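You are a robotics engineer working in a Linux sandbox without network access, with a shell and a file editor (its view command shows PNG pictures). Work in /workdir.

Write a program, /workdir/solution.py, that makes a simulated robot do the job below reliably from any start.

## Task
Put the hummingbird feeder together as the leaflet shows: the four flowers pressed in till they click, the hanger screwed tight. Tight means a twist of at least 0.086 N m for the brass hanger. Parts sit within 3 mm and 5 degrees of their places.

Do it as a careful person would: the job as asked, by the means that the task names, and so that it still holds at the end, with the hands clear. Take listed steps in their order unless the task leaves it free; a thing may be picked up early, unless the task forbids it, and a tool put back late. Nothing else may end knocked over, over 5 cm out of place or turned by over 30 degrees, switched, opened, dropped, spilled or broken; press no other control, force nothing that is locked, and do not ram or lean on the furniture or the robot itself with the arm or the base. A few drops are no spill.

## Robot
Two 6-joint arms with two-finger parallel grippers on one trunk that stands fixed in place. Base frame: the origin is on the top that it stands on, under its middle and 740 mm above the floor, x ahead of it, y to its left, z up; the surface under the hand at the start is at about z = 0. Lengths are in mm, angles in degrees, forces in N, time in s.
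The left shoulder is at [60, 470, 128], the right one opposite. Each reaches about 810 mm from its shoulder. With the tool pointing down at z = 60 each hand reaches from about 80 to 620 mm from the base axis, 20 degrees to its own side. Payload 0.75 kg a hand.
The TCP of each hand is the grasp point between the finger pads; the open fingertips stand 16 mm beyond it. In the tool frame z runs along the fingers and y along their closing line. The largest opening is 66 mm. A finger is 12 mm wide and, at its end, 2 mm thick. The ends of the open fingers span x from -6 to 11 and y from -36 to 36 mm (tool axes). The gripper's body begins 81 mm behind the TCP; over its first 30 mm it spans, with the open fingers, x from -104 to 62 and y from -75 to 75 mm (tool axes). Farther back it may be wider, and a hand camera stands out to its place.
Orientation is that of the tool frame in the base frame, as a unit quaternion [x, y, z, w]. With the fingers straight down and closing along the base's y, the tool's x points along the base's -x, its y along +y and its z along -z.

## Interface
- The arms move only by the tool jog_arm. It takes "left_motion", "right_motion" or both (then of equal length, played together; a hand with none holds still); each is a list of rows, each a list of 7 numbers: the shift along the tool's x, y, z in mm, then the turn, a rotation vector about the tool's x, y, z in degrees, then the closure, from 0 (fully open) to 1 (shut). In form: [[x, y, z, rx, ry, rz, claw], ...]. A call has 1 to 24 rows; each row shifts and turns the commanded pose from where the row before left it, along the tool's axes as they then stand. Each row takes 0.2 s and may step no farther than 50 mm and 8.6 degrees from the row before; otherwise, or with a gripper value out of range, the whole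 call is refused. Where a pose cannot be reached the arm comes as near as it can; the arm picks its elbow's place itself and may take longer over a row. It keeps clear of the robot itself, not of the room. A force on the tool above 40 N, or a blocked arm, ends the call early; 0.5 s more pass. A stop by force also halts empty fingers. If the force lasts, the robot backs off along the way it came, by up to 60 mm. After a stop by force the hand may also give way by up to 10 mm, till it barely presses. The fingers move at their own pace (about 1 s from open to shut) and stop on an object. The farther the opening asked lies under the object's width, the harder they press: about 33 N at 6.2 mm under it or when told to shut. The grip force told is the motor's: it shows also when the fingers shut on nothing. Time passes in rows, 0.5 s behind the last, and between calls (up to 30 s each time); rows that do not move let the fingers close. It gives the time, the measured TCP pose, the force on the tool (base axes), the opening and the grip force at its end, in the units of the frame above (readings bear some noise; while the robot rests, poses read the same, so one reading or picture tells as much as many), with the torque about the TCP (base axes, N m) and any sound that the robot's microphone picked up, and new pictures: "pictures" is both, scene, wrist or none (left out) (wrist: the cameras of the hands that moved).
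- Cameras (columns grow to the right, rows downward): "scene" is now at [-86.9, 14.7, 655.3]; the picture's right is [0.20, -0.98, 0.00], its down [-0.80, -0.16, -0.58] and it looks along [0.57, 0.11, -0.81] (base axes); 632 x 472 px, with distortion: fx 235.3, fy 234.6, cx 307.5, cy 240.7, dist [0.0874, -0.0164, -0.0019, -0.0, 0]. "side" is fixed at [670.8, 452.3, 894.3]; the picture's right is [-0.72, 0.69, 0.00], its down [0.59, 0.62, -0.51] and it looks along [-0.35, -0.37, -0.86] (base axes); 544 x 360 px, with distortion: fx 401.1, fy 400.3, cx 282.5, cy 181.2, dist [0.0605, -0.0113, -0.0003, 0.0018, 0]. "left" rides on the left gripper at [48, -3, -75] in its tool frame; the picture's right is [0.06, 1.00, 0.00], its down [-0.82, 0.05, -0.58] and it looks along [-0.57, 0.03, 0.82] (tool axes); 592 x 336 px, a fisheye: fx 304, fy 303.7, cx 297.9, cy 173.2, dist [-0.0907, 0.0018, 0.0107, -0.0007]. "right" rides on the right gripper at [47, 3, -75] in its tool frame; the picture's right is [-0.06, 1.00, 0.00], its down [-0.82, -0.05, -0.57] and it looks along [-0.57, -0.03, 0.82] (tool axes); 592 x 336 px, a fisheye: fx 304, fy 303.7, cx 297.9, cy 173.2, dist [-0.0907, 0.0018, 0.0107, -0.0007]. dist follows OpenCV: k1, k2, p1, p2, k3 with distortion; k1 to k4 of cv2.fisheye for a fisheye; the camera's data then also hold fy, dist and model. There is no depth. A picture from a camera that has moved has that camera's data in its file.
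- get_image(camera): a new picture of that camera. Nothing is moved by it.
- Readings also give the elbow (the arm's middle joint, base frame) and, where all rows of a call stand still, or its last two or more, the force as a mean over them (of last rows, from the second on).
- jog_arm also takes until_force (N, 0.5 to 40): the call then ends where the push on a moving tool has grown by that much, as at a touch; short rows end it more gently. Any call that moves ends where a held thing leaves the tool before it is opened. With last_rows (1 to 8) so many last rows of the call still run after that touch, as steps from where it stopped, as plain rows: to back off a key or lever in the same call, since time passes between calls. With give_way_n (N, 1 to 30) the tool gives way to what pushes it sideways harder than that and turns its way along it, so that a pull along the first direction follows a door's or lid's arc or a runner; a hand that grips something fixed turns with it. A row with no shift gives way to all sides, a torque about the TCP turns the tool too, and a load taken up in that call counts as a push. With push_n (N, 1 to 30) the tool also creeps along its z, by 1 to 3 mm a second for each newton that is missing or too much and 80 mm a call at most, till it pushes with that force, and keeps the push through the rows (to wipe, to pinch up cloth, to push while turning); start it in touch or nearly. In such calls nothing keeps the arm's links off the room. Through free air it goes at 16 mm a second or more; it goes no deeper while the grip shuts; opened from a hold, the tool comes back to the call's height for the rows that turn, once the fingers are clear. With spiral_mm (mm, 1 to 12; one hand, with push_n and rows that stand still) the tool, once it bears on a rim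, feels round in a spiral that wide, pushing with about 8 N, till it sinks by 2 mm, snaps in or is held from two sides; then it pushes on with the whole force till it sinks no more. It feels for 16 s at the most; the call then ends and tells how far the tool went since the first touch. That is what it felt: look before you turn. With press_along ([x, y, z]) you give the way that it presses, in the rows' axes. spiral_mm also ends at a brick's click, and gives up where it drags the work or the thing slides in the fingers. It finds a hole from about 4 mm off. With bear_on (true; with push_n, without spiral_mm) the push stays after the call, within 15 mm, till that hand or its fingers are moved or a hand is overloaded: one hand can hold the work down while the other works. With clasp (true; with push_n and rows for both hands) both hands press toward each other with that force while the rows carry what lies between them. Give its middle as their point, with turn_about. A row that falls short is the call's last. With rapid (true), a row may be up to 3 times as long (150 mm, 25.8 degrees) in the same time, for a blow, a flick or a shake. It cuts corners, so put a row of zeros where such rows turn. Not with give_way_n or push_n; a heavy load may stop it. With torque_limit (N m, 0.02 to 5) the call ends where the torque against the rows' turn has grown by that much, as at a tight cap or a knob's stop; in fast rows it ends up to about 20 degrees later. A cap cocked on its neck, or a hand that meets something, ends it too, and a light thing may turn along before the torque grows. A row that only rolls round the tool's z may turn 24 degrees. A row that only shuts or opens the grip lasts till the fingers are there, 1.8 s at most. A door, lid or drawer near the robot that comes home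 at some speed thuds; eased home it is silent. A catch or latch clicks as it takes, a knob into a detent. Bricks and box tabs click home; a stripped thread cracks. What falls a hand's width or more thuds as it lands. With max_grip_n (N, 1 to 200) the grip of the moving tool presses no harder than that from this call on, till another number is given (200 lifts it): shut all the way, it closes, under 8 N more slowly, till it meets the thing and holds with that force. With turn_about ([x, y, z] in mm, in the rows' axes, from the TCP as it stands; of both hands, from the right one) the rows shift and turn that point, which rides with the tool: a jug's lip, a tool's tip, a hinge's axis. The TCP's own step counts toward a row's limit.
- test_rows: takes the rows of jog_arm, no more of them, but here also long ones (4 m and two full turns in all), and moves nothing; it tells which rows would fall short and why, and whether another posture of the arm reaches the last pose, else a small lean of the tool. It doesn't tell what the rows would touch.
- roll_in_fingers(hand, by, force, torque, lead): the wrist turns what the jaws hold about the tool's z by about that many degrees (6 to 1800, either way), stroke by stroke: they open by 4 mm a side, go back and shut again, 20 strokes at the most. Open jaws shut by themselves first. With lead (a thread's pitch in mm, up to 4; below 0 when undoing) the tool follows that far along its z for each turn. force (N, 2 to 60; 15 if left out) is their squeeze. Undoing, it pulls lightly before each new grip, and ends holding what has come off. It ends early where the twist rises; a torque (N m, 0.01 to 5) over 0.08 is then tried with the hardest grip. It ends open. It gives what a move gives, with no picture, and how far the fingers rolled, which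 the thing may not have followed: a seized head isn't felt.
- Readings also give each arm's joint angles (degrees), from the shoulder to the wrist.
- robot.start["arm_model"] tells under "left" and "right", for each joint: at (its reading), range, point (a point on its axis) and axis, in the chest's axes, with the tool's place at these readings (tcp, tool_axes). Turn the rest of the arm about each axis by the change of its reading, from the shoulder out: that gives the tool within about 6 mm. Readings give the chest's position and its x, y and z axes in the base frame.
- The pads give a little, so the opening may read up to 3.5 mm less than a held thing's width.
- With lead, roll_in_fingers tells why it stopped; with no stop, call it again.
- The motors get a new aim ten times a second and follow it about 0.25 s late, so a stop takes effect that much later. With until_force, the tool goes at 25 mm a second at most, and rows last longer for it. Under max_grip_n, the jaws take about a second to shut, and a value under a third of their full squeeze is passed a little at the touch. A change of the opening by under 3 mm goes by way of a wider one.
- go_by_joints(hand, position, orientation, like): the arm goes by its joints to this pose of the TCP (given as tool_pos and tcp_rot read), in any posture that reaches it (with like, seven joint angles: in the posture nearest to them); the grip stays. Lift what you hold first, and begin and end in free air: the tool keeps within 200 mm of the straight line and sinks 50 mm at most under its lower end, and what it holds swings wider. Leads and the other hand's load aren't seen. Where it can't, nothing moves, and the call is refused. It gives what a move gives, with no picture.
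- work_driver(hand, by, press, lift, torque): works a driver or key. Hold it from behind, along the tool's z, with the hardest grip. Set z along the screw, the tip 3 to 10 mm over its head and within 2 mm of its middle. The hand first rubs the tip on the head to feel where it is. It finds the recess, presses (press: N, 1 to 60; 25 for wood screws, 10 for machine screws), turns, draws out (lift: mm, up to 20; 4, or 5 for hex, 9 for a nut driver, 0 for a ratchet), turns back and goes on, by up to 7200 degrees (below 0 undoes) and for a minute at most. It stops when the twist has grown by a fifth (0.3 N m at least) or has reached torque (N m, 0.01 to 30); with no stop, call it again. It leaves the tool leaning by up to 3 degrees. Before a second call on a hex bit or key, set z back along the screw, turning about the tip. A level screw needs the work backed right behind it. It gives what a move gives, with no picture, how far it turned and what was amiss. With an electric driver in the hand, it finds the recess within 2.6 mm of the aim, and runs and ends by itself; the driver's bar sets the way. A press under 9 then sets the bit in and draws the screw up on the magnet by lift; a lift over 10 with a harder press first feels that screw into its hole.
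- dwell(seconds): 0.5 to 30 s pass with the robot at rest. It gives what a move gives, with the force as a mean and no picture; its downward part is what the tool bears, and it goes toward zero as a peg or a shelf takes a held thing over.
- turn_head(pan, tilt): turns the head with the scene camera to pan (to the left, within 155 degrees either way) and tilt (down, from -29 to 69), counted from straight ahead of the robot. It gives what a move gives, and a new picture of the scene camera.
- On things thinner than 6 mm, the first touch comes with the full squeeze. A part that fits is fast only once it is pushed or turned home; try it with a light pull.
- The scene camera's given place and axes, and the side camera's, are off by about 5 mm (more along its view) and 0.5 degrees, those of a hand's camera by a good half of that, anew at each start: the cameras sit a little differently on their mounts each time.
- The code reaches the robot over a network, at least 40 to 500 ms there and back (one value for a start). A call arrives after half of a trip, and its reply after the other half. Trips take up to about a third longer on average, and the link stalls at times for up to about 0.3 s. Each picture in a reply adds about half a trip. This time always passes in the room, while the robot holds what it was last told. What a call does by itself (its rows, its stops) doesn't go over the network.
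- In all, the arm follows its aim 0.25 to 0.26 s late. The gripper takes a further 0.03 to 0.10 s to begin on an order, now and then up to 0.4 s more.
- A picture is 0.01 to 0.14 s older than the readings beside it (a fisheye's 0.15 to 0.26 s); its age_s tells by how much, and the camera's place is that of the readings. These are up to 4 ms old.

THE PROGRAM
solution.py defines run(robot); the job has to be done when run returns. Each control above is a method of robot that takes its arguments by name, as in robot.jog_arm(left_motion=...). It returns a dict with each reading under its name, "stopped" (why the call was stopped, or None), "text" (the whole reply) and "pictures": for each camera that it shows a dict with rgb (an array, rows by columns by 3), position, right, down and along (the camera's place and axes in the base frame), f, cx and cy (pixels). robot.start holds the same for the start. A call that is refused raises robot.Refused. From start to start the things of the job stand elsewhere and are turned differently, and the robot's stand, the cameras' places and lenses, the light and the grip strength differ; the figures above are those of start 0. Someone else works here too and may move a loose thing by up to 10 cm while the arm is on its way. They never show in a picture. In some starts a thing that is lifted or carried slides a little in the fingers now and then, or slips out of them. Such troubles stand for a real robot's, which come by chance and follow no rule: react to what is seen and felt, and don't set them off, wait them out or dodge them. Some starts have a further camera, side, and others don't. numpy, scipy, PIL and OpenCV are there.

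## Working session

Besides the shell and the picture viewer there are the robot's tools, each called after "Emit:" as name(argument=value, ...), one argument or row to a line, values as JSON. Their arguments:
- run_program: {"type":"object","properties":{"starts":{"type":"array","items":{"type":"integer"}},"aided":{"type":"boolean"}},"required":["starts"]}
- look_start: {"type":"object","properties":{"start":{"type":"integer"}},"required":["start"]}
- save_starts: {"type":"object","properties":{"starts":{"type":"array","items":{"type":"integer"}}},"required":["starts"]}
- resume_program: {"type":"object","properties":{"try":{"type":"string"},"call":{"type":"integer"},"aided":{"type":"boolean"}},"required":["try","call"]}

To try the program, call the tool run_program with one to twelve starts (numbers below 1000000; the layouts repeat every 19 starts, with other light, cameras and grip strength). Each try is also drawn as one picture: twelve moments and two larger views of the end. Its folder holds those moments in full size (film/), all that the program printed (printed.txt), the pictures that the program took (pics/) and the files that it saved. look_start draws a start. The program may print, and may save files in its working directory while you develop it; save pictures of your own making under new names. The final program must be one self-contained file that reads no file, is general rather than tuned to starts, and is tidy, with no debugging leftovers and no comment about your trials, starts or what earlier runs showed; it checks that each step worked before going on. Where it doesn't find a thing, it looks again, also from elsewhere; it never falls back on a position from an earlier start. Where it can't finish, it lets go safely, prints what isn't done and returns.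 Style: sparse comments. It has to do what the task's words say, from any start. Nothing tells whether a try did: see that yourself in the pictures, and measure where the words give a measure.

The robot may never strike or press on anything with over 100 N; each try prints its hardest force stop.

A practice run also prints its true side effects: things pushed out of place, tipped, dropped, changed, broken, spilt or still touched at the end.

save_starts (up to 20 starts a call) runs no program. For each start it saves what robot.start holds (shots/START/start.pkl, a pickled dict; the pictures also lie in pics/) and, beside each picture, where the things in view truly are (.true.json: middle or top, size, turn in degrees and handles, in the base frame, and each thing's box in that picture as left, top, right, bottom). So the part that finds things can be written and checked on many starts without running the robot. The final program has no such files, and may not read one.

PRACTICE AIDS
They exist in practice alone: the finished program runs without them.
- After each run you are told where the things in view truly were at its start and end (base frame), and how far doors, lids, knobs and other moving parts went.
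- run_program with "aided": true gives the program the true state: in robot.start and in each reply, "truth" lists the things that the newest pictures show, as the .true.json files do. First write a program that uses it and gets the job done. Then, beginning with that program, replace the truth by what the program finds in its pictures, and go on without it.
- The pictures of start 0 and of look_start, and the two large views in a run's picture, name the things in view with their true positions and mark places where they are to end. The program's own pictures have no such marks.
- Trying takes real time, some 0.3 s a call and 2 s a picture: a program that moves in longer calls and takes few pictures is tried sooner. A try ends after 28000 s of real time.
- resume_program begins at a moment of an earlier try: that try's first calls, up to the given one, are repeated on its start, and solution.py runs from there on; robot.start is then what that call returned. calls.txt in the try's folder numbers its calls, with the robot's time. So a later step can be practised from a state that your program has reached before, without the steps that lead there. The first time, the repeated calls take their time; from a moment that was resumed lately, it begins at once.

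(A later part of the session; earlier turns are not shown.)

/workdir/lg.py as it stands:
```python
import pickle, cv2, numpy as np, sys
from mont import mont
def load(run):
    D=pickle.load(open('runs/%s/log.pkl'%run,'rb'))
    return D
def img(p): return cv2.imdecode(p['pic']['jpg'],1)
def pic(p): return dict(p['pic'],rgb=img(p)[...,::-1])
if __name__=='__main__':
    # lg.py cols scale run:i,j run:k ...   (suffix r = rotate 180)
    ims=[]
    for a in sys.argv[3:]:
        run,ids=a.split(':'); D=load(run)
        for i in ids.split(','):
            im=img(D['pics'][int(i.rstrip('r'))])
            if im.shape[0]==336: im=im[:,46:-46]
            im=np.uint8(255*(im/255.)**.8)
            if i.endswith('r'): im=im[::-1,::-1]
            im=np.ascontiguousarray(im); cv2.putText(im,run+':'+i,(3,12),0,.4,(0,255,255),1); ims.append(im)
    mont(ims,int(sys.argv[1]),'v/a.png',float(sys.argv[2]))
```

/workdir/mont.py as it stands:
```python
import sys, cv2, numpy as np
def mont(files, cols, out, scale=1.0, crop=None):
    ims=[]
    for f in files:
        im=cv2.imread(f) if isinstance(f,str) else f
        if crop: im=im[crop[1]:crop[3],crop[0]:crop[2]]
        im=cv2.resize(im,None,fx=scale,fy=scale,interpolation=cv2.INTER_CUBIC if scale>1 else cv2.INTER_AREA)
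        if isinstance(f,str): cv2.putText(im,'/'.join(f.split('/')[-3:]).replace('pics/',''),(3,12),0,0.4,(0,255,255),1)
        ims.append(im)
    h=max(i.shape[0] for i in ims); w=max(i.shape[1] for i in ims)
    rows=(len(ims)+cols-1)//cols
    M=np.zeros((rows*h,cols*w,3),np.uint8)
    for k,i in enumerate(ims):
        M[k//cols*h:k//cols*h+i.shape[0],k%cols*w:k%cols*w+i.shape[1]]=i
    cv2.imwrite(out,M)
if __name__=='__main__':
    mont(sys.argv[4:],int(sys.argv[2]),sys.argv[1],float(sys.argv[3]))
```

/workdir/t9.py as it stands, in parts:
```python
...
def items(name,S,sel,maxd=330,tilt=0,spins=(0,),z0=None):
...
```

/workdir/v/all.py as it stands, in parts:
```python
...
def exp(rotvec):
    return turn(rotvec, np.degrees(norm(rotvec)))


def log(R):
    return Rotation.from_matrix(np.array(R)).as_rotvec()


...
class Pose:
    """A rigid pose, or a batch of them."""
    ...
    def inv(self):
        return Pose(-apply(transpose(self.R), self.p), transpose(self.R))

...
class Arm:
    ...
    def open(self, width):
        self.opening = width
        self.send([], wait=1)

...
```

```bash
cd /workdir && sed -n 1,242p runs/014_start103/notes.txt | cut -c1-260
```

```text
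[0 0s p-1] advance cover
[0 0s p-1]  calibrate
[1 3s p-1]   travel -> left <300.1 470.0 228.0 y180 t180.0> err [-0.7  0.4 -1.3  0.  -0.2 -0.2] [  0.1 -22.8 113.1  -0.   89.5   0.3]
[3 8s p-1]   travel -> right <300.1 -470.0 228.0 y180 t180.0> err [-1.1 -2.   0.8 -0.2  0.  -0.1] [ -0.3 -22.7 112.6  -0.2  90.2  -0.2]
[5 9s p0]   find_fingers -> left [ 2.9  0.9 -1.7]
[6 9s p1]   find_fingers -> right [-1.   2.  -4.1]
[6 9s p1]   survey None ((basin))
[7 11s p2]    find_board -> board <354.0 -183.0 0.0 y90 t0.0>
[7 11s p2]    inspect [429. 162.  12.] (basin)
[8 14s p2]     travel -> left <319.6 257.9 148.1 y140 t155.0> err [ 1.2 -1.5 -0.6  0.   0.2  0.1] [-39.1 -16.5 126.8  -0.5  44.9   1. ]
[9 14s p3]     recognise -> [441. 171.  12.] (p3 basin fit<444.4 169.4 -6.1 y48 t1.5> 0.94/225)
[9 14s p3]      solve -> 0.02
[9 14s p3]     register -> basin<448.5 163.0 0.0 y49 t0.0> (true [444. 166.  39.] -71.00 0 (0.00 78.00) err [ 4.5 -3.  -0.1]) [-0.  -0.1 -0.1 -0.7 -1.1 -0.2] [0. 0. 0. 0. 0. 0.]
[10 16s p3]   travel -> left <336.6 255.9 156.1 y142 t155.0> err [ 0.3  0.2 -1.3  0.2  0.1  0.1] [-37.6 -14.4 123.5   0.4  47.4   1. ]
[11 21s p3]   travel -> right <409.0 9.5 140.6 y-107 t150.0> err [-2.5  3.1  3.7  0.2 -0.4  0.4] [ 50.6  30.2  67.6  13.8  54.7 -28.7]
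[13 21s p5]   locate -> p4 basin fit<448.3 163.2 0.3 y49 t0.1> 0.98/247
[13 21s p5]   locate -> p5 basin fit<452.4 171.9 1.1 y48 t3.2> 0.95/217
[13 21s p5]    solve -> 0.42
[13 21s p5]   register -> basin<446.4 163.5 0.0 y48 t0.0> (true [444. 166.  39.] -71.00 0 (0.00 78.00) err [ 2.4 -2.5 -0.1]) [ 0.4 -0.4  0.2 -1.3 -1.1  1.3] [-1.6 -0.2  0.2  3.1  2.2 -1.5]
[14 24s p5]   travel -> left <388.4 319.9 128.8 y112 t145.0> err [-0.3 -0.7  0.5  0.2 -0.1 -0.3] [ -9.3  -6.3 124.3 -38.5  51.4  81.4]
[15 27s p5]   travel -> right <301.5 77.8 126.3 y-151 t145.0> err [-3.3  0.4 -0.8  0.3  0.3  0.2] [ 75.9  34.   66.5 -32.   54.6  58.3]
[17 27s p7]   locate -> p6 basin fit<448.5 161.7 2.1 y48 t0.9> 0.94/218
[17 27s p7]   locate -> p7 basin fit<442.8 162.9 -1.9 y48 t0.2> 0.94/212
[17 27s p7]    solve -> 3.96
[17 27s p7]   register -> basin<446.8 159.7 0.0 y48 t0.0> (true [444. 166.  39.] -71.00 0 (0.00 78.00) err [ 2.8 -6.3 -0.1]) [-0.3 -0.  -0.1 -0.8 -1.2  0.1] [-1.8 -0.4  0.2  2.8  2.6 -1.5]
[18 30s p7]   travel -> left <347.7 300.7 178.5 y126 t155.0> err [-1.9  1.8  1.5 -0.3 -0.  -0.1] [-22.3 -18.  121.8 -15.   56.6  37.8]
[19 33s p7]   travel -> right <410.4 16.9 153.9 y-107 t155.0> err [ 5.3 -4.9 -0.5  0.  -0.3 -0.4] [ 52.3  35.   56.4   7.2  62.9 -23.4]
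[21 33s p9]   locate -> p8 basin fit<446.8 159.8 0.1 y48 t0.2> 0.98/227
[21 33s p9]   locate -> p9 basin fit<447.2 160.2 0.0 y48 t0.6> 0.97/230
[21 33s p9]    solve -> 4.13
[21 33s p9]   register -> basin<447.3 160.4 0.0 y48 t0.0> (true [444. 166.  39.] -71.00 0 (0.00 78.00) err [ 3.3 -5.6 -0.1]) [-0.2  0.  -0.2 -0.8 -1.2  0. ] [-1.8 -0.3  0.   2.8  2.7 -1.6]
[21 33s p9]  survey cover
[22 37s p9]   travel -> left <300.1 470.0 228.0 y180 t180.0> err [-1.8  0.7  1.   0.2 -0.2 -0.1] [  0.3 -23.  112.9   0.9  91.2   0. ]
[23 42s p9]   travel -> right <300.1 -470.0 228.0 y180 t180.0> err [ 0.8  0.8  0.9 -0.1  0.3 -0. ] [  2.1 -21.9 112.1  -2.9  87.7   1.9]
[24 43s p10]   inspect [327. 426.  12.] (cover)
[25 45s p10]    travel -> left <252.3 441.9 140.3 y171 t170.0> err [ 0.4  0.6  2.3  0.1 -0.1 -0. ] [ -7.8 -37.1 139.6   0.6  68.7   1.4]
[26 45s p11]    recognise -> [345. 429.  12.] (p11 cover fit<349.0 427.5 -0.7 y30 t0.7> 0.87/187)
[26 45s p11]     solve -> 4.16
[26 45s p11]    register -> cover<349.1 427.4 0.0 y30 t0.0> (true [345. 431.  14.] -59.00 0 (0.00 28.00) err [ 4.1 -3.6  0.3]) [-0.2  0.2 -0.3 -0.8 -1.1  0.1] [-1.8 -0.3  0.   2.8  2.7 -1.6]
[26 45s p11]   inspect [192. 234.  14.] (ant guard cup)
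[27 48s p11]    travel -> left <157.8 302.3 142.3 y119 t170.0> err [-0.9  1.3 -1.3 -0.   0.2  0.4] [-59.2 -37.6 140.2   0.4  68.6   1. ]
[28 48s p12]    recognise -> [210. 225.  14.] (p12 ant guard cup fit<208.5 229.2 0.9 y-32 t0.8> 0.83/120)
[28 48s p12]    register -> cup<208.5 229.2 0.9 y-32 t0.8> (true [204. 234.  11.] -2.00 0 (0.00 22.00) err [ 4.4 -4.7  0.9])
[28 48s p12]   inspect [117. -69.  12.] (flower hanger)
[29 53s p12]    travel -> right <133.5 -157.1 131.3 y-83 t165.0> err [ 0.3  1.2  1.6 -0.   0.1  0.3] [ 74.8 -11.8 123.2   4.6  52.8 -26.2]
[30 53s p13]    recognise -> [129. -57.  12.] (p13 flower fit<129.8 -64.2 -1.3 y41 t0.6> 0.98/52)
[30 53s p13]    register -> flower<129.8 -64.2 -1.3 y41 t0.6> (true [128. -64.  12.] -155.00 0 (0.00 24.00) err [ 2.3  0.4 -1. ])
[30 53s p13]   inspect [381.   6.  12.] (flower hanger)
[31 57s p13]    travel -> left <340.5 70.8 140.3 y125 t170.0> err [-0.9 -0.2 -3.2 -0.1 -0.1  0.1] [-54.8  19.6  81.4   0.8  70.1   0.1]
[32 57s p14]    recognise -> [396.   0.  12.] (p14 flower fit<391.8 5.5 -0.8 y-6 t0.8> 0.96/47)
[32 57s p14]    register -> flower<391.8 5.5 -0.8 y-6 t0.8> (true [389.  11.  12.] 12.00 0 (0.00 24.00) err [ 3.4 -5.7 -0.5])
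[32 57s p14]   inspect [ 366. -393.   12.] (flower hanger)
[33 61s p14]    travel -> right <291.0 -417.8 138.7 y-166 t170.0> err [-0.2 -1.6  0.6  0.  -0.  -0.2] [ 13.9 -27.3 134.1  -2.5  60.7  -0.4]
[34 61s p15]    recognise -> [ 372. -387.   12.] (p15 flower fit<365.5 -387.5 -0.6 y-21 t0.1> 0.96/49)
[34 61s p15]    register -> flower<365.5 -387.5 -0.6 y-21 t0.1> (true [ 373. -383.   12.] -146.00 0 (0.00 24.00) err [-6.9 -4.8 -0.2])
[34 61s p15]   inspect [522. -33.  12.] (flower hanger)
[35 65s p15]    travel -> right <468.2 -131.5 158.0 y-122 t165.0> err [ 0.4  2.5 -2.  -0.2  0.3  0.1] [ 39.7  26.4  68.1   2.6  69.4 -20. ]
[36 65s p16]    recognise -> [537. -27.  12.] (p16 flower fit<531.0 -33.7 -0.3 y-4 t0.1> 1.00/48)
[36 65s p16]    register -> flower<531.0 -33.7 -0.3 y-4 t0.1> (true [530. -27.  12.] 88.00 0 (0.00 24.00) err [ 1.7 -6.8  0. ])
[36 65s p16]   inspect [ 402. -225.   12.] (flower hanger)
[37 69s p16]    travel -> right <341.4 -275.6 138.7 y-144 t170.0> err [-2.2 -1.   0.8 -0.1 -0.1 -0.3] [ 36.6  -7.  116.1  -2.9  58.4   1.1]
[38 69s p17]    recognise -> [ 417. -216.   12.] (p17 hanger fit<407.3 -224.4 15.8 y19 t0.8> 0.92/68)
[38 69s p17]    register -> hanger<407.3 -224.4 15.8 y19 t0.8> (true [ 411. -219.   58.] 21.00 0 (16.00 99.00) err [-3.6 -4.9 -1.7])
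[38 69s p17]  basin_spot -> [220.  20.   0.] 10.43 234.81
[38 69s p17]  basin_spot -> [220.  20.   0.] 10.43 234.81
[38 69s p17]  plan -> 0 (grip63 0) <220.0 20.0 0.0 y0 t0.0> <220.8 17.1 71.0 y105 t180.0> True
[38 69s p17]  grasp left basin<447.3 160.4 0.0 y48 t0.0> grip63 <447.5 157.4 71.0 y93 t180.0>
[39 72s p17]   travel -> right <300.1 -470.0 228.0 y180 t180.0> err [-0.8  1.  -1.   0.2 -0.   0. ] [  1.9 -22.4 112.8  -2.6  87.1   1.6]
[40 74s p17]   travel -> left <447.5 157.4 131.0 y93 t180.0> err [ 0.9 -0.9 -1.6 -0.   0.1  0.2] [-38.7  29.6  66.2   0.7  85.5  47.6]
[41 74s p18]   locate -> p18 basin fit<448.2 160.3 -0.1 y48 t0.1> 0.97/274
[42 77s p18]   line -> left <448.5 157.3 92.9 y93 t180.0> err [ 1.1 -1.2  1.3 -0.1 -0.4 -0.2] F [ 0.8 -0.3  1.7]
[43 77s p19]   locate -> p19 basin fit<448.7 160.4 -0.2 y48 t0.1> 0.98/295
[44 79s p19]   line -> left <449.0 157.6 70.8 y93 t180.0> err [-0.4 -1.   0.  -0.2  0.1 -0. ] F [-0.3  0.4  2.4]
[44 79s p19]   close_on left basin<448.7 160.4 -0.2 y48 t0.0> <449.0 157.6 70.8 y93 t180.0>
[45 79s p20]    locate -> p20 basin fit<448.6 160.2 -0.4 y49 t0.2> 0.94/220
[46 81s p20]    line -> left <448.9 157.4 70.6 y93 t180.0> err [ 0.3 -0.2 -1.  -0.1  0.  -0. ] F [ 5.6 -4.8 -0.1]
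[47 82s p20]    open -> left 0 5.20
[47 82s p20]  lift left
[48 84s p20]   line -> left <449.0 157.2 89.3 y93 t179.9> err [-1.4  1.1 -6.3  0.7  0.8  0. ] F [ 1.1 -0.3 -5.4]
[49 84s p21]  check_hold -> p21 basin fit<449.1 162.0 13.5 y49 t0.7> 0.99/219 in hand <3.2 -0.0 69.9 y45 t179.7> w 5.20
[49 84s p21]  plan -> 0 (grip63 0) <220.0 20.0 0.0 y0 t0.0> <220.8 17.1 71.0 y105 t180.0> True
[49 84s p21]  set_down left <220.0 20.0 0.0 y0 t0.0> <220.8 17.1 71.0 y105 t180.0>
[50 88s p21]   travel -> left <220.9 16.6 89.8 y105 t179.7> err [-2.5 -0.8  1.5 -0.1  0.  -0.4] [-70.6  27.4  77.4   0.8  76.8   4.5]
[51 88s p22]   check_hold -> p22 basin fit<220.3 19.4 21.0 y60 t0.2> 0.99/207 in hand <3.2 0.0 69.8 y45 t179.7> w 5.20
[52 90s p22]   line -> left <220.9 16.6 75.8 y105 t179.7> err [ 0.9  0.8  1.2  0.   0.  -0.2] F [-0.1 -0.7  1. ]
[53 92s p22]   line -> left <220.8 16.5 67.8 y104 t179.7> err [ 0.9 -0.3  3.7 -0.3 -0.2  0.2] F [ 2.1 -3.2  9.3]
[53 92s p22]   forget basin<221.1 19.3 0.0 y60 t0.0>
[53 92s p22]   let_go left
[54 94s p22]    press -> left 2 <221.7 16.3 71.4 y105 t179.9> F [ 0.3 -4.4  2.2] 
[55 96s p22]    open -> left 30 30.10
[56 98s p22]    line -> left <221.8 15.9 116.5 y105 t179.8> err [ 0.2  1.5 -2.1  0.2  0.   0.2] F [ 0.3 -0.1 -3.8]
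[56 98s p22] advance cover
[56 98s p22]  survey cover
[57 103s p22]   travel -> left <300.1 470.0 228.0 y180 t180.0> err [ 1.2 -1.   3.7  0.3 -0.3  0.1] [ -0.2 -22.7 112.2   1.   91.4  -0.7]
[58 104s p23]   forget cover<349.1 427.4 0.0 y30 t0.0>
[58 104s p23]   forget cup<208.5 229.2 0.9 y-32 t0.8>
[58 104s p23]   inspect [207.  21.  12.] (basin)
[59 108s p23]    travel -> left <165.1 160.3 148.1 y108 t155.0> err [-0.9 -2.  -1.9  0.  -0.1 -0.5] [-71.1 -18.3 128.9   0.3  45.7   1.3]
[60 108s p24]    recognise -> [225.  15.  12.] (p24 basin fit<223.4 18.5 2.0 y-0 t0.2> 0.98/223)
[60 108s p24]     solve -> 5.51
[60 108s p24]    register -> basin<223.7 18.3 0.0 y59 t0.0> (true [221.  24.  39.] -60.00 0 (0.00 78.00) err [ 2.7 -5.7 -0.1]) [-0.2  0.2 -0.3 -0.8 -1.1  0.2] [-1.8 -0.3  0.   2.8  2.7 -1.5]
[60 108s p24]   inspect [327. 426.  12.] (cover)
[61 112s p24]    travel -> left <252.3 441.9 140.3 y171 t170.0> err [-1.3  2.2  1.5 -0.2 -0.6  0.9] [ -7.3 -38.1 140.4   0.6  68.3   0.8]
[62 112s p25]    recognise -> [342. 429.  12.] (p25 cover fit<349.1 427.7 -0.5 y30 t0.6> 0.85/135)
[62 112s p25]     solve -> 5.46
[62 112s p25]    register -> cover<348.9 427.7 0.0 y30 t0.0> (true [345. 431.  14.] -59.00 0 (0.00 28.00) err [ 3.9 -3.3  0.3]) [-0.2  0.3 -0.4 -0.8 -1.   0.2] [-1.8 -0.3  0.   2.8  2.7 -1.5]
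[62 112s p25]   inspect [192. 234.  14.] (ant guard cup)
[63 115s p25]    travel -> left <157.8 302.3 142.3 y119 t170.0> err [-1.3  0.9 -3.2  0.6  0.5 -0.5] [-59.4 -36.9 140.2   0.4  68.7   1.6]
[64 115s p26]    recognise -> [213. 228.  14.] (p26 ant guard cup fit<207.9 229.8 1.6 y-9 t0.2> 0.84/125)
[64 115s p26]    register -> cup<207.9 229.8 1.6 y-9 t0.2> (true [204. 234.  11.] -2.00 0 (0.00 22.00) err [ 3.8 -4.2  1.6])
[64 115s p26]  basin_spot -> [223.7  18.3   0. ] 10.00 10.00
[64 115s p26]  plan -> 0 (grip22 0) <223.7 18.3 19.6 y0 t0.0> <224.5 15.4 50.6 y105 t180.0> True
[64 115s p26]  grasp left cover<348.9 427.7 0.0 y30 t0.0> grip22 <351.8 426.9 31.0 y165 t180.0>
[65 119s p26]   travel -> left <351.8 426.9 91.0 y165 t180.0> err [ 2.7 -0.8  2.6  0.1 -0.4  0. ] [ -8.4  -5.7 123.5   1.   63.1   5.9]
[66 119s p27]   locate -> p27 cover fit<350.6 428.1 -0.2 y30 t0.4> 1.00/237
[67 122s p27]   line -> left <353.6 427.3 52.8 y165 t180.0> err [-0.2  0.8 -0.6 -0.1  0.  -0.1] F [ 1.1 -0.5  2.2]
[68 122s p28]   locate -> p28 cover fit<351.0 428.0 -0.7 y30 t0.3> 0.99/270
[69 124s p28]   line -> left <354.0 427.2 30.3 y165 t180.0> err [ 0.2  0.8  0.9 -0.1 -0.1  0. ] F [0.8 0.7 2. ]
[69 124s p28]   close_on left cover<351.0 428.0 -0.7 y30 t0.3> <354.0 427.2 30.3 y165 t180.0>
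[70 124s p29]    locate -> p29 cover fit<351.3 428.1 -0.8 y30 t0.2> 0.99/299
[71 126s p29]    line -> left <354.2 427.3 30.2 y165 t180.0> err [-0.2  0.8 -0.3 -0.1 -0.1  0. ] F [0.4 0.5 1.5]
[72 127s p29]    open -> left 0 35.40
[72 127s p29]  lift left
[73 129s p29]   line -> left <354.0 427.6 49.3 y165 t179.8> err [ 0.   0.4 -1.   0.2  0.2  0.1] F [-0.4  0.8 -5.1]
[74 129s p30]  check_hold -> p30 cover fit<351.5 429.1 18.2 y30 t0.4> 0.93/231 in hand <3.3 0.1 30.1 y136 t179.9> w 35.40
[74 129s p30]  plan -> 0 (grip22 0) <223.7 18.3 19.6 y0 t0.0> <224.5 15.4 50.6 y105 t180.0> True
[74 129s p30]  mount left <223.7 18.3 19.6 y0 t0.0> <224.5 15.4 50.6 y105 t180.0>
[75 134s p30]   travel -> left <224.5 15.1 116.1 y105 t179.9> err [-4.4 -0.7  1.4 -0.3 -0.  -0. ] [-70.4  26.2  74.1   0.6  80.7   4.1]
[76 138s p30]   travel -> right <218.2 -164.7 188.5 y-94 t150.0> err [ 1.1  1.1 -1.1 -0.3 -0.1  0.1] [ 55.4 -17.2 121.2  17.   49.7 -40.3]
[76 138s p30]   enter left basin<223.7 18.3 0.0 y59 t0.0> <0.0 0.0 68.0 y-59 t0.0>
[76 138s p30]    line_up left basin<223.7 18.3 0.0 y59 t0.0> <0.0 0.0 68.0 y-59 t0.0>
[78 138s p32]      check_hold -> p31 cover fit<221.2 17.8 85.5 y-32 t0.1> 0.99/238 in hand <3.2 0.1 31.2 y137 t179.9> w 35.10
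[78 138s p32]      locate -> p31 basin fit<223.7 18.3 0.0 y59 t0.0> 0.00/0
[78 138s p32]      locate -> p31 cover fit<221.2 17.8 85.5 y-32 t0.1> 0.98/237
[78 138s p32]      locate -> p32 basin fit<223.6 21.3 -2.6 y59 t0.5> 1.00/206
[78 138s p32]      locate -> p32 cover fit<220.7 19.3 81.4 y-33 t0.5> 0.91/128
[78 138s p32]     measure -> cover<220.9 18.2 84.2 y-32 t0.2> basin<223.6 21.1 0.0 y59 t0.0> rel <-3.8 0.8 84.2 y-91 t0.2> (true [218.  22.  98.] -121.00 0 (84.00 113.00) err [ 2.9 -3.8  0.5]) (true [221.  24.  39.] -60.00 0 (0.00 78.00) err [ 2.6 -2.9 -0.1])
[79 141s p32]     line -> left <225.0 17.1 105.5 y106 t179.8> err [-0.  -0.2 -2.   0.  -0.   0.3] F [ 1.5 -4.1  0.5]
[81 141s p34]      check_hold -> p33 cover fit<226.4 20.3 72.2 y-31 t0.1> 0.98/236 in hand <3.2 0.1 31.2 y137 t179.9> w 35.10
[81 141s p34]      locate -> p33 basin fit<223.6 21.1 0.0 y59 t0.0> 0.00/0
[81 141s p34]      locate -> p33 cover fit<226.4 20.3 72.2 y-31 t0.1> 0.98/235
[81 141s p34]      locate -> p34 basin fit<223.7 20.9 -2.5 y59 t0.7> 0.97/194
[81 141s p34]      locate -> p34 cover fit<226.1 22.0 67.9 y-31 t0.4> 0.95/148
[81 141s p34]     measure -> cover<226.2 20.9 70.6 y-31 t0.3> basin<223.6 20.9 0.0 y59 t0.0> rel <1.3 -2.3 70.6 y-90 t0.3> (true [223.  24.  85.] -120.00 1 (70.00 100.00) err [ 3.2 -3.2 -0. ]) (true [221.  24.  39.] -60.00 0 (0.00 78.00) err [ 2.6 -3.1 -0.1])
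[84 146s p34]     nudge -> left [-2.5 -0.2  0. ] [ 0.4  0.6 -0.6]
[86 146s p36]      check_hold -> p35 cover fit<227.1 20.8 71.4 y-31 t0.2> 0.98/235 in hand <3.2 0.1 31.2 y137 t179.9> w 35.10
[86 146s p36]      locate -> p35 basin fit<223.6 20.9 0.0 y59 t0.0> 0.00/0
[86 146s p36]      locate -> p35 cover fit<227.1 20.8 71.4 y-31 t0.2> 0.98/235
[86 146s p36]      locate -> p36 basin fit<223.5 21.0 -2.5 y59 t0.7> 0.98/196
[86 146s p36]      locate -> p36 cover fit<226.3 22.5 67.5 y-31 t0.5> 0.96/151
[86 146s p36]     measure -> cover<226.7 21.4 70.1 y-31 t0.4> basin<223.6 20.9 0.0 y59 t0.0> rel <2.0 -2.4 70.1 y-90 t0.4> (true [224.  24.  84.] -120.00 1 (69.00 99.00) err [ 2.7 -2.7  0.4]) (true [221.  24.  39.] -60.00 0 (0.00 78.00) err [ 2.6 -3.1 -0.1])
[89 152s p36]     nudge -> left [-3.  -0.7  0. ] [ 0.7 -0.8 -0.2]
[91 152s p38]      check_hold -> p37 cover fit<227.3 19.5 71.1 y-31 t0.2> 0.99/235 in hand <3.2 0.1 31.2 y137 t179.9> w 35.10
[91 152s p38]      locate -> p37 basin fit<223.6 20.9 0.0 y59 t0.0> 0.00/0
[91 152s p38]      locate -> p37 cover fit<227.3 19.5 71.1 y-31 t0.2> 0.99/235
[91 152s p38]      locate -> p38 basin fit<224.3 21.0 -2.3 y59 t0.7> 0.98/195
[91 152s p38]      locate -> p38 cover fit<226.8 21.2 67.3 y-31 t0.4> 0.93/148
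[91 152s p38]     measure -> cover<227.0 20.0 69.8 y-31 t0.1> basin<224.4 20.9 0.0 y59 t0.0> rel <0.6 -2.7 69.8 y-90 t0.1> (true [224.  23.  84.] -120.00 0 (70.00 98.00) err [ 3.  -3.   0.1]) (true [222.  24.  39.] -60.00 0 (0.00 78.00) err [ 2.4 -3.1 -0.1])
[94 157s p38]     nudge -> left [-2.5  0.7  0. ] [-0.7  0.5 -0.8]
[96 157s p40]      check_hold -> p39 cover fit<226.4 20.6 70.3 y-31 t0.2> 0.99/236 in hand <3.2 0.1 31.2 y137 t179.9> w 35.10
[96 157s p40]      locate -> p39 basin fit<224.4 20.9 0.0 y59 t0.0> 0.00/0
[96 157s p40]      locate -> p39 cover fit<226.4 20.6 70.3 y-31 t0.2> 0.99/236
[96 157s p40]      locate -> p40 basin fit<224.4 21.2 -2.3 y59 t0.5> 0.98/196
[96 157s p40]      locate -> p40 cover fit<225.9 22.3 66.3 y-31 t0.3> 0.93/149
[96 157s p40]     measure -> cover<226.1 21.2 68.8 y-31 t0.3> basin<224.4 21.0 0.0 y59 t0.0> rel <1.0 -1.4 68.8 y-90 t0.3> (true [223.  24.  83.] -120.00 0 (68.00 98.00) err [ 3.1 -2.9  0.2]) (true [222.  24.  39.] -60.00 0 (0.00 78.00) err [ 2.4 -3.  -0.1])
[97 159s p40]     line -> left <225.9 16.9 105.7 y107 t179.7> err [-0.2  0.2 -1.2  0.3  0.1  0.1] F [-0.6  1.2 -3. ]
[99 159s p42]      check_hold -> p41 cover fit<227.2 20.4 73.1 y-31 t0.2> 0.99/236 in hand <3.3 0.1 31.2 y137 t179.9> w 35.10
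[99 159s p42]      locate -> p41 basin fit<224.4 21.0 0.0 y59 t0.0> 0.00/0
[99 159s p42]      locate -> p41 cover fit<227.2 20.4 73.1 y-31 t0.2> 0.99/235
[99 159s p42]      locate -> p42 basin fit<224.5 21.2 -2.4 y59 t0.6> 0.98/196
[99 159s p42]      locate -> p42 cover fit<226.5 22.3 69.3 y-31 t0.4> 0.92/149
[99 159s p42]     measure -> cover<226.8 21.0 71.9 y-31 t0.4> basin<224.7 21.0 0.0 y59 t0.0> rel <1.1 -1.8 71.9 y-90 t0.4> (true [224.  24.  86.] -120.00 1 (72.00 101.00) err [ 2.8 -3.1  0.2]) (true [222.  24.  39.] -60.00 0 (0.00 78.00) err [ 2.7 -3.  -0.1])
[102 165s p42]     nudge -> left [-2.  -0.5  0. ] [ 0.7 -0.9  2.4]
[103 167s p42]    dip -> left 12.76 [ 0.4 -0.6 -4.1] F [-2.9  7.6  6.5]
[105 167s p44]     check_hold -> p43 cover fit<228.9 18.5 71.3 y-31 t0.5> 0.98/234 in hand <3.2 0.1 31.2 y137 t179.9> w 35.10
[105 167s p44]     locate -> p43 basin fit<224.7 21.0 0.0 y59 t0.0> 0.00/0
[105 167s p44]     locate -> p43 cover fit<228.9 18.5 71.3 y-31 t0.5> 0.98/234
[105 167s p44]     locate -> p44 basin fit<224.5 21.1 -2.4 y59 t0.6> 0.98/192
[105 167s p44]     locate -> p44 cover fit<228.2 20.0 67.5 y-31 t0.8> 0.92/148
[105 167s p44]    measure -> cover<228.5 19.0 70.0 y-31 t0.7> basin<224.7 21.1 0.0 y59 t0.0> rel <0.2 -4.4 70.0 y-90 t0.7> (true [226.  22.  84.] -120.00 1 (69.00 100.00) err [ 2.5 -3.2  0.4]) (true [222.  24.  39.] -60.00 0 (0.00 78.00) err [ 2.7 -2.9 -0.1])
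[106 169s p44]    line_up left basin<224.7 21.1 0.0 y59 t0.0> <0.0 0.0 68.0 y-59 t0.0>
[108 169s p46]      check_hold -> p45 cover fit<230.1 17.5 78.4 y-31 t0.7> 1.00/230 in hand <3.3 0.1 31.2 y137 t179.9> w 35.10
[108 169s p46]      locate -> p45 basin fit<224.7 21.1 0.0 y59 t0.0> 0.00/0
[108 169s p46]      locate -> p45 cover fit<230.1 17.5 78.4 y-31 t0.6> 1.00/230
[108 169s p46]      locate -> p46 basin fit<224.7 21.4 -2.3 y59 t0.6> 0.98/197
[108 169s p46]      locate -> p46 cover fit<229.4 19.4 74.7 y-31 t1.0> 0.94/150
[108 169s p46]     measure -> cover<229.7 18.2 77.1 y-31 t0.7> basin<224.8 21.2 0.0 y59 t0.0> rel <-0.0 -5.7 77.1 y-90 t0.7> (true [227.  21.  92.] -120.00 1 (76.00 107.00) err [ 2.5 -2.8 -0.5]) (true [222.  24.  39.] -60.00 0 (0.00 78.00) err [ 2.8 -2.8 -0.1]
[109 172s p46]     line -> left <226.4 17.0 105.5 y106 t179.7> err [ 0.1 -0.8  1.7 -0.  -0.1  0. ] F [ 2.  -6.8  0.4]
[111 172s p48]      check_hold -> p47 cover fit<227.6 19.4 76.0 y-31 t0.1> 0.99/234 in hand <3.3 0.1 31.2 y137 t179.9> w 35.10
[111 172s p48]      locate -> p47 basin fit<224.8 21.2 0.0 y59 t0.0> 0.00/0
[111 172s p48]      locate -> p47 cover fit<227.6 19.4 76.0 y-31 t0.1> 0.98/233
[111 172s p48]      locate -> p48 basin fit<224.6 21.4 -2.3 y59 t0.6> 0.98/197
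[111 172s p48]      locate -> p48 cover fit<227.0 21.2 71.9 y-32 t0.5> 0.92/146
[111 172s p48]     measure -> cover<227.3 20.0 74.4 y-31 t0.2> basin<224.8 21.3 0.0 y59 t0.0> rel <0.1 -2.9 74.4 y-90 t0.2> (true [225.  23.  89.] -120.00 0 (74.00 103.00) err [ 2.2 -3.1 -0.2]) (true [222.  24.  39.] -60.00 0 (0.00 78.00) err [ 2.8 -2.7 -0.1])
[114 177s p48]     nudge -> left [-2.3  0.7  0. ] [-0.2 -0.7 -0.9]
[116 177s p50]      check_hold -> p49 cover fit<227.7 19.4 75.0 y-31 t0.2> 0.99/235 in hand <3.3 0.1 31.2 y137 t179.9> w 35.10
[116 177s p50]      locate -> p49 basin fit<224.8 21.3 0.0 y59 t0.0> 0.00/0
[116 177s p50]      locate -> p49 cover fit<227.7 19.4 75.0 y-31 t0.2> 0.99/235
[116 177s p50]      locate -> p50 basin fit<224.7 21.5 -2.3 y59 t0.6> 0.97/194
[116 177s p50]      locate -> p50 cover fit<227.1 21.8 71.0 y-32 t0.7> 0.95/150
[116 177s p50]     measure -> cover<227.4 20.3 73.6 y-31 t0.4> basin<224.8 21.0 0.0 y59 t0.0> rel <0.7 -2.6 73.6 y-91 t0.4> (true [225.  23.  88.] -120.00 0 (73.00 103.00) err [ 2.3 -2.8 -0.1]) (true [222.  24.  39.] -60.00 0 (0.00 78.00) err [ 2.8 -3.  -0.1])
[119 183s p50]     nudge -> left [-2.4  0.2  0. ] [ 0.   0.8 -1.1]
[121 183s p52]      check_hold -> p51 cover fit<227.5 20.5 74.1 y-32 t0.3> 0.98/235 in hand <3.3 0.1 31.2 y137 t179.9> w 35.10
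[121 183s p52]      locate -> p51 basin fit<224.8 21.0 0.0 y59 t0.0> 0.00/0
[121 183s p52]      locate -> p51 cover fit<227.5 20.5 74.1 y-32 t0.3> 0.98/235
[121 183s p52]      locate -> p52 basin fit<224.6 21.4 -2.3 y59 t0.6> 0.98/196
[121 183s p52]      locate -> p52 cover fit<227.0 22.7 70.1 y-32 t0.7> 0.94/149
[121 183s p52]     measure -> cover<227.2 21.3 72.6 y-32 t0.4> basin<224.6 21.1 0.0 y59 t0.0> rel <1.5 -2.1 72.6 y-91 t0.4> (true [224.  24.  87.] -121.00 1 (72.00 102.00) err [ 3.1 -2.8 -0. ]) (true [222.  24.  39.] -60.00 0 (0.00 78.00) err [ 2.6 -2.9 -0.1])
[124 188s p52]     nudge -> left [-2.4 -0.7  0. ] [0.2 0.2 0.4]
[126 188s p54]      check_hold -> p53 cover fit<227.7 19.8 74.4 y-32 t0.4> 1.00/238 in hand <3.3 0.1 31.2 y137 t179.9> w 35.10
[126 188s p54]      locate -> p53 basin fit<224.6 21.1 0.0 y59 t0.0> 0.00/0
[126 188s p54]      locate -> p53 cover fit<227.7 19.8 74.4 y-32 t0.4> 1.00/238
[126 188s p54]      locate -> p54 basin fit<224.6 21.5 -2.2 y59 t0.6> 0.98/194
[126 188s p54]      locate -> p54 cover fit<227.1 22.2 70.3 y-32 t0.8> 0.94/149
[126 188s p54]     measure -> cover<227.4 20.7 72.9 y-32 t0.5> basin<224.7 21.1 0.0 y59 t0.0> rel <1.0 -2.5 72.9 y-91 t0.5> (true [224.  24.  87.] -121.00 1 (72.00 102.00) err [ 3.3 -3.3  0.2]) (true [222.  24.  39.] -60.00 0 (0.00 78.00) err [ 2.7 -2.9 -0.1])
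[128 192s p54]     nudge -> left [-2.5 -0.1  0. ] [ 0.3 -0.1  0.4]
[130 192s p56]      check_hold -> p55 cover fit<228.0 19.4 74.8 y-32 t0.6> 1.00/238 in hand <3.2 0.1 31.2 y137 t179.9> w 35.10
[130 192s p56]      locate -> p55 basin fit<224.7 21.1 0.0 y59 t0.0> 0.00/0
[130 192s p56]      locate -> p55 cover fit<228.0 19.4 74.8 y-32 t0.6> 1.00/238
[130 192s p56]      locate -> p56 basin fit<224.7 21.5 -2.2 y59 t0.6> 0.99/198
[130 192s p56]      locate -> p56 cover fit<227.3 21.7 70.6 y-32 t0.9> 0.95/151
[130 192s p56]     measure -> cover<227.6 20.2 73.2 y-32 t0.6> basin<224.8 21.1 0.0 y59 t0.0> rel <0.7 -2.9 73.2 y-91 t0.6> (true [225.  23.  88.] -121.00 1 (72.00 103.00) err [ 2.5 -2.7 -0.5]) (true [222.  24.  39.] -60.00 0 (0.00 78.00) err [ 2.8 -2.9 -0.1])
[133 197s p56]     nudge -> left [-2.6  0.3  0. ] [-0.4  0.  -0.2]
[134 199s p56]    dip -> left 11.45 [  1.3   0.4 -11.5] F [-1.2  2.3  0.3]
[136 199s p58]     check_hold -> p57 cover fit<228.5 20.2 63.1 y-32 t0.8> 0.99/239 in hand <3.2 0.1 31.2 y137 t179.9> w 35.10
[136 199s p58]     locate -> p57 basin fit<224.8 21.1 0.0 y59 t0.0> 0.00/0
[136 199s p58]     locate -> p57 cover fit<228.5 20.2 63.1 y-32 t0.8> 0.99/239
[136 199s p58]     locate -> p58 basin fit<227.3 21.1 -2.3 y59 t0.7> 0.98/191
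[136 199s p58]     locate -> p58 cover fit<228.2 22.4 59.2 y-32 t1.3> 0.92/145
[136 199s p58]    measure -> cover<228.3 20.9 61.8 y-32 t1.1> basin<227.3 20.8 0.0 y59 t0.0> rel <0.6 -0.8 61.8 y-91 t1.1> (true [225.  24.  76.] -121.00 1 (60.00 92.00) err [ 3.2 -3.3  0.1]) (true [225.  24.  39.] -60.00 0 (0.00 78.00) err [ 2.3 -3.2 -0.1])
[137 203s p58]   line -> left <228.5 17.1 51.2 y106 t179.6> err [-0.3  0.   1.2 -0.1  0.  -0.3] F [-0.5 -1.2  3.7]
[138 205s p58]   press -> left 7 <228.2 17.3 52.2 y106 t179.4> F [ 1.1 -3.8  5.2] 
[138 205s p58]   let_go left
[139 207s p58]    press -> left 2 <228.2 17.4 52.3 y106 t179.4> F [-1.5  3.5 -0.6] 
[140 208s p58]    open -> left 56 56.20
[141 210s p58]    line -> left <228.8 17.3 97.0 y106 t179.2> err [-0.4  1.  -2.6  0.2 -0.  -0.3] F [-0.2 -1.  -4.2]
[141 210s p58]   accept left cover<227.3 20.8 19.6 y-32 t0.2> basin<227.3 20.8 0.0 y59 t0.0> <0.0 0.0 19.6 y-59 t0.0> 2.50
[143 210s p60]     locate -> p59 basin fit<229.1 20.0 1.4 y59 t0.2> 1.00/221
[143 210s p60]     locate -> p59 cover fit<229.9 20.6 21.1 y-32 t0.5> 0.93/234
[143 210s p60]     locate -> p60 basin fit<229.0 21.7 -2.2 y59 t0.6> 0.98/186
[143 210s p60]     locate -> p60 cover fit<229.8 20.9 18.0 y-32 t0.4> 0.89/154
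[143 210s p60]    measure -> cover<229.8 21.1 19.5 y-32 t0.4> basin<229.0 20.6 0.0 y59 t0.0> rel <0.8 -0.4 19.5 y-91 t0.4> (true [227.  24.  34.] -121.00 0 (20.00 48.00) err [ 2.9 -2.9 -0.2]) (true [226.  24.  39.] -60.00 0 (0.00 78.00) err [ 3.  -3.4 -0.1])
```

```bash
cd /workdir && cat dev.py | head -40; cat > t19.py <<'E'
from dev import *
d=sys.argv[1]; L=pickle.load(open(d+'/log.pkl','rb')); side=sys.argv[2]; a,b=int(sys.argv[3]),int(sys.argv[4])
np.set_printoptions(precision=2,suppress=True,linewidth=200)
pics={p['n']:p for p in L['pics']}
for i in range(a,b):
    e=L['log'][i]
    if 'r' in e:
        r=e['r']; print(i+1,e['call'],len(e['args'].get(side+'_motion',[])),'%.1f'%r['clock'],np.array(r[side+'_tool_pos']),np.delete(r[side+'_joint angles'],2),'aim',e['aim'][side],'F',np.array(r[side+'_wrist_force']))
    else:
        p=pics.get(i+1); print(i+1,e['call'],e['args'],np.array(p['pic']['position']),np.array(p['pic']['along']))
E
python3 t19.py runs/014_start103 left 77 105
```

```text
import glob,pickle,json,sys,time
exec(compile(''.join(open(f).read() for f in sorted(glob.glob('/workdir/src/[a-z]_*.py'))),'/workdir/v/all.py','exec'))
open('/workdir/v/all.py','w').write(''.join(open(f).read() for f in sorted(glob.glob('/workdir/src/[a-z]_*.py'))))
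np.set_printoptions(precision=2,suppress=True,linewidth=200)
from lg import load,img,pic
from mont import mont
KINDS={k.name.split()[-1]:k for k in (BASIN,)+STEPS}
KINDS['feeder']=copy.copy(COVER); KINDS['feeder'].shape=COVER_ON_BASIN
def ev(a,b): return a.error_to(b)*[1,1,1,57.3,57.3,57.3]
def draw(v,shape,pose,size=300,box=None):
    X,D,off=(np.concatenate(x) for x in zip(*[match_edges(v,q,pose,2) for q in (shape,shape.inset) if q]))
    uv=v.project(pose(shape.points)); lo=np.maximum(uv.min(0)-8,0); hi=np.minimum(uv.max(0)+8,v.rgb.shape[1::-1]); c=(lo+hi)/2; w=max(20,(hi-lo).max())
    if box: c,w=np.array(box[:2]),box[2]
    s=size/w; M=np.array([[s,0,size/2-s*c[0]],[0,s,size/2-s*c[1]]])
    im=cv2.warpAffine(np.uint8(255*(np.clip(v.rgb[...,::-1],0,255)/255)**.8),M,(size,size),flags=cv2.INTER_CUBIC)
    for p,o in zip(v.project(pose(X)),off):
        cv2.circle(im,tuple(np.int32((M@np.r_[p,1])*16)),14,(0,255,0) if abs(o)<1 else (255,0,255),-1,cv2.LINE_AA,4)
    return im
78 get_image {'camera': 'right'} [ 212.5 -234.6  227.2] [ 0.11  0.9  -0.42]
79 jog_arm 4 140.8 [227.1  23.3 103.7] [69.7 26.8 75.8 -0.6 78.7 -3.5] aim [-69.35  26.18  75.26   0.51  78.88   3.36] F [ 1.5 -4.1  0.5]
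80 get_image {'camera': 'left'} [211.5  64.9 180.4] [ 0.2  -0.52 -0.83]
81 get_image {'camera': 'right'} [ 212.3 -234.7  226.7] [ 0.11  0.9  -0.42]
82 jog_arm 3 143.4 [225.8  23.6 103.3] [69.7 26.9 75.8 -0.1 78.8 -3.5] aim [-69.35  26.18  75.26  -0.09  79.18   3.36] F [ 0.8 -1.1 -0.1]
83 jog_arm 3 144.8 [226.1  23.8 103.1] [69.7 26.9 75.8 -0.2 78.8 -3.4] aim [-69.35  26.18  75.26   0.39  78.85   3.36] F [ 0.3 -0.4  0. ]
84 jog_arm 3 146.2 [227.4  23.9 103. ] [69.7 26.9 75.9 -0.6 78.7 -3.5] aim [-69.35  26.18  75.26   0.63  78.63   3.36] F [ 0.1 -2.   3. ]
85 get_image {'camera': 'left'} [212.1  65.3 179.6] [ 0.2  -0.52 -0.83]
86 get_image {'camera': 'right'} [ 211.9 -234.8  226.2] [ 0.1   0.9  -0.42]
87 jog_arm 3 148.7 [224.9  24.7 102.9] [69.6 26.9 75.9  0.1 79.1 -3.4] aim [-69.35  26.18  75.26  -0.27  78.87   3.36] F [-1.7  2.4 -1.3]
88 jog_arm 3 150.1 [226.9  22.3 102.6] [69.6 26.9 75.9 -0.1 78.3 -3.5] aim [-69.35  26.18  75.26   0.38  78.15   3.36] F [-1.4  0.  -0.4]
89 jog_arm 3 151.5 [227.9  22.8 102.6] [69.6 26.9 75.9 -0.5 78.3 -3.5] aim [-69.35  26.18  75.26   0.6   78.53   3.36] F [ 0.  -4.1  1.6]
90 get_image {'camera': 'left'} [212.3  64.6 179.1] [ 0.2  -0.52 -0.83]
91 get_image {'camera': 'right'} [ 211.7 -234.8  225.7] [ 0.1   0.9  -0.42]
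92 jog_arm 3 153.9 [226.1  24.3 101.7] [69.6 26.9 76.1 -0.1 78.7 -3.5] aim [-69.35  26.18  75.26  -0.07  78.91   3.36] F [-0.7 -2.2 -0.2]
93 jog_arm 3 155.3 [227.3  24.  101.7] [69.6 26.9 76.1 -0.3 78.4 -3.5] aim [-69.35  26.18  75.26   0.47  78.39   3.36] F [-0.2 -0.1 -0.9]
94 jog_arm 3 156.7 [227.3  24.  101.7] [69.6 26.9 76.1 -0.3 78.4 -3.5] aim [-69.35  26.18  75.26   0.58  78.19   3.36] F [-1.   3.2 -0.4]
95 get_image {'camera': 'left'} [211.7  65.3 178.5] [ 0.2  -0.52 -0.83]
96 get_image {'camera': 'right'} [ 211.5 -235.   225.2] [ 0.1   0.9  -0.42]
97 jog_arm 3 159.4 [227.8  23.5 104.7] [69.6 26.9 75.5 -0.5 79.1 -3.5] aim [-69.76  25.14  74.34   0.56  79.11   3.45] F [-0.6  1.2 -3. ]
98 get_image {'camera': 'left'} [212.4  64.9 181.4] [ 0.2  -0.52 -0.83]
99 get_image {'camera': 'right'} [ 211.5 -235.   225. ] [ 0.1   0.9  -0.42]
100 jog_arm 3 161.8 [226.9  23.2 106. ] [69.6 26.8 75.3 -0.2 79.3 -3.5] aim [-69.76  25.14  74.34  -0.06  79.17   3.45] F [-0.7  1.8 -3. ]
101 jog_arm 3 163.3 [227.   23.  106.5] [69.6 26.8 75.3 -0.2 79.3 -3.5] aim [-69.76  25.14  74.34   0.47  78.9    3.45] F [-0.4  1.  -3.9]
102 jog_arm 3 164.8 [228.9  22.5 106.9] [69.6 26.8 75.2 -0.6 78.9 -3.6] aim [-69.76  25.14  74.34   0.86  78.83   3.45] F [ 0.6 -2.1 -2.3]
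103 jog_arm 6 166.7 [229.4  21.5 102.8] [69.6 27.6 74.7 -0.8 79.4 -3.5] aim [-69.76  27.66  74.34   0.86  78.83   3.45] F [-2.9  7.6  6.5]
104 get_image {'camera': 'left'} [213.7  62.5 179.7] [ 0.2  -0.52 -0.83]
105 get_image {'camera': 'right'} [ 211.3 -235.   224.7] [ 0.1   0.9  -0.42]
```

```bash
cd /workdir && cat > t20.py <<'E'
from dev import *
for d in sys.argv[1:]:
    L=pickle.load(open(d+'/log.pkl','rb'))
    out={'left':[],'right':[]}
    for p in L['pics']:
        h=p['h']
        if h not in out: continue
        r=p['r']; 
        if h+'_tool_pos' not in r: continue
        T=Pose(r[h+'_tool_pos'],Rotation.from_quat(r[h+'_tcp_rot']).as_matrix())
        c=p['pic']; C=Pose(c['position'],exp(log(np.array([c['right'],c['down'],c['along']]).T)))
        M=T.inv()*C
        out[h].append(np.r_[p['n'],M.p,np.degrees(log(M.R))])
    for h in out:
        a=np.array(out[h]); print(d,h,'median',np.median(a,0)[1:],'std',a.std(0)[1:]); 
    print(L['pics'][3]['pic']['position'],L['pics'][3]['pic']['right'])
    print({k:v for k,v in L['start'].items() if 'tool' in k or 'rot' in k})
E
python3 t20.py runs/014_start103 runs/014_start101; ls runs/014_start103 runs/014_start103/pics | head -20
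```

```text
runs/014_start103 left median [ 45.96  -2.59 -75.52 -28.14 -26.47  83.6 ] std [0.29 0.74 0.41 0.06 0.06 0.05]
runs/014_start103 right median [ 46.98   3.24 -74.39 -26.83 -28.54  90.16] std [0.36 0.54 0.31 0.06 0.06 0.05]
[262.6 300.7 196. ] [ 0.6   0.8  -0.03]
{'left_tool_pos': [310.5, 169.7, 226.9], 'left_tcp_rot': [0.002, 1.0, 0.009, -0.007], 'right_tool_pos': [336.4, -103.0, 225.9], 'right_tcp_rot': [-0.004, 1.0, -0.009, -0.007]}
runs/014_start101 left median [ 48.82  -2.62 -76.42 -28.06 -26.43  83.59] std [0.52 0.56 0.42 0.05 0.05 0.04]
runs/014_start101 right median [ 48.38   2.35 -74.7  -26.86 -28.5   90.16] std [0.63 0.56 0.26 0.05 0.06 0.05]
[ 254.6 -261.2  193.8] [-0.7   0.71  0.02]
{'left_tool_pos': [342.3, 84.9, 226.0], 'left_tcp_rot': [0.004, 1.0, 0.007, -0.007], 'right_tool_pos': [346.5, -232.8, 227.7], 'right_tcp_rot': [-0.003, 1.0, -0.007, -0.007]}
runs/014_start103:
calls.txt
film
film.png
log.pkl
notes.txt
pics
printed.txt
solution.py

runs/014_start103/pics:
000_left.json
000_left.png
000_right.json
000_right.png
000_scene.json
000_scene.png
000_side.json
000_side.png
006_left.json
```

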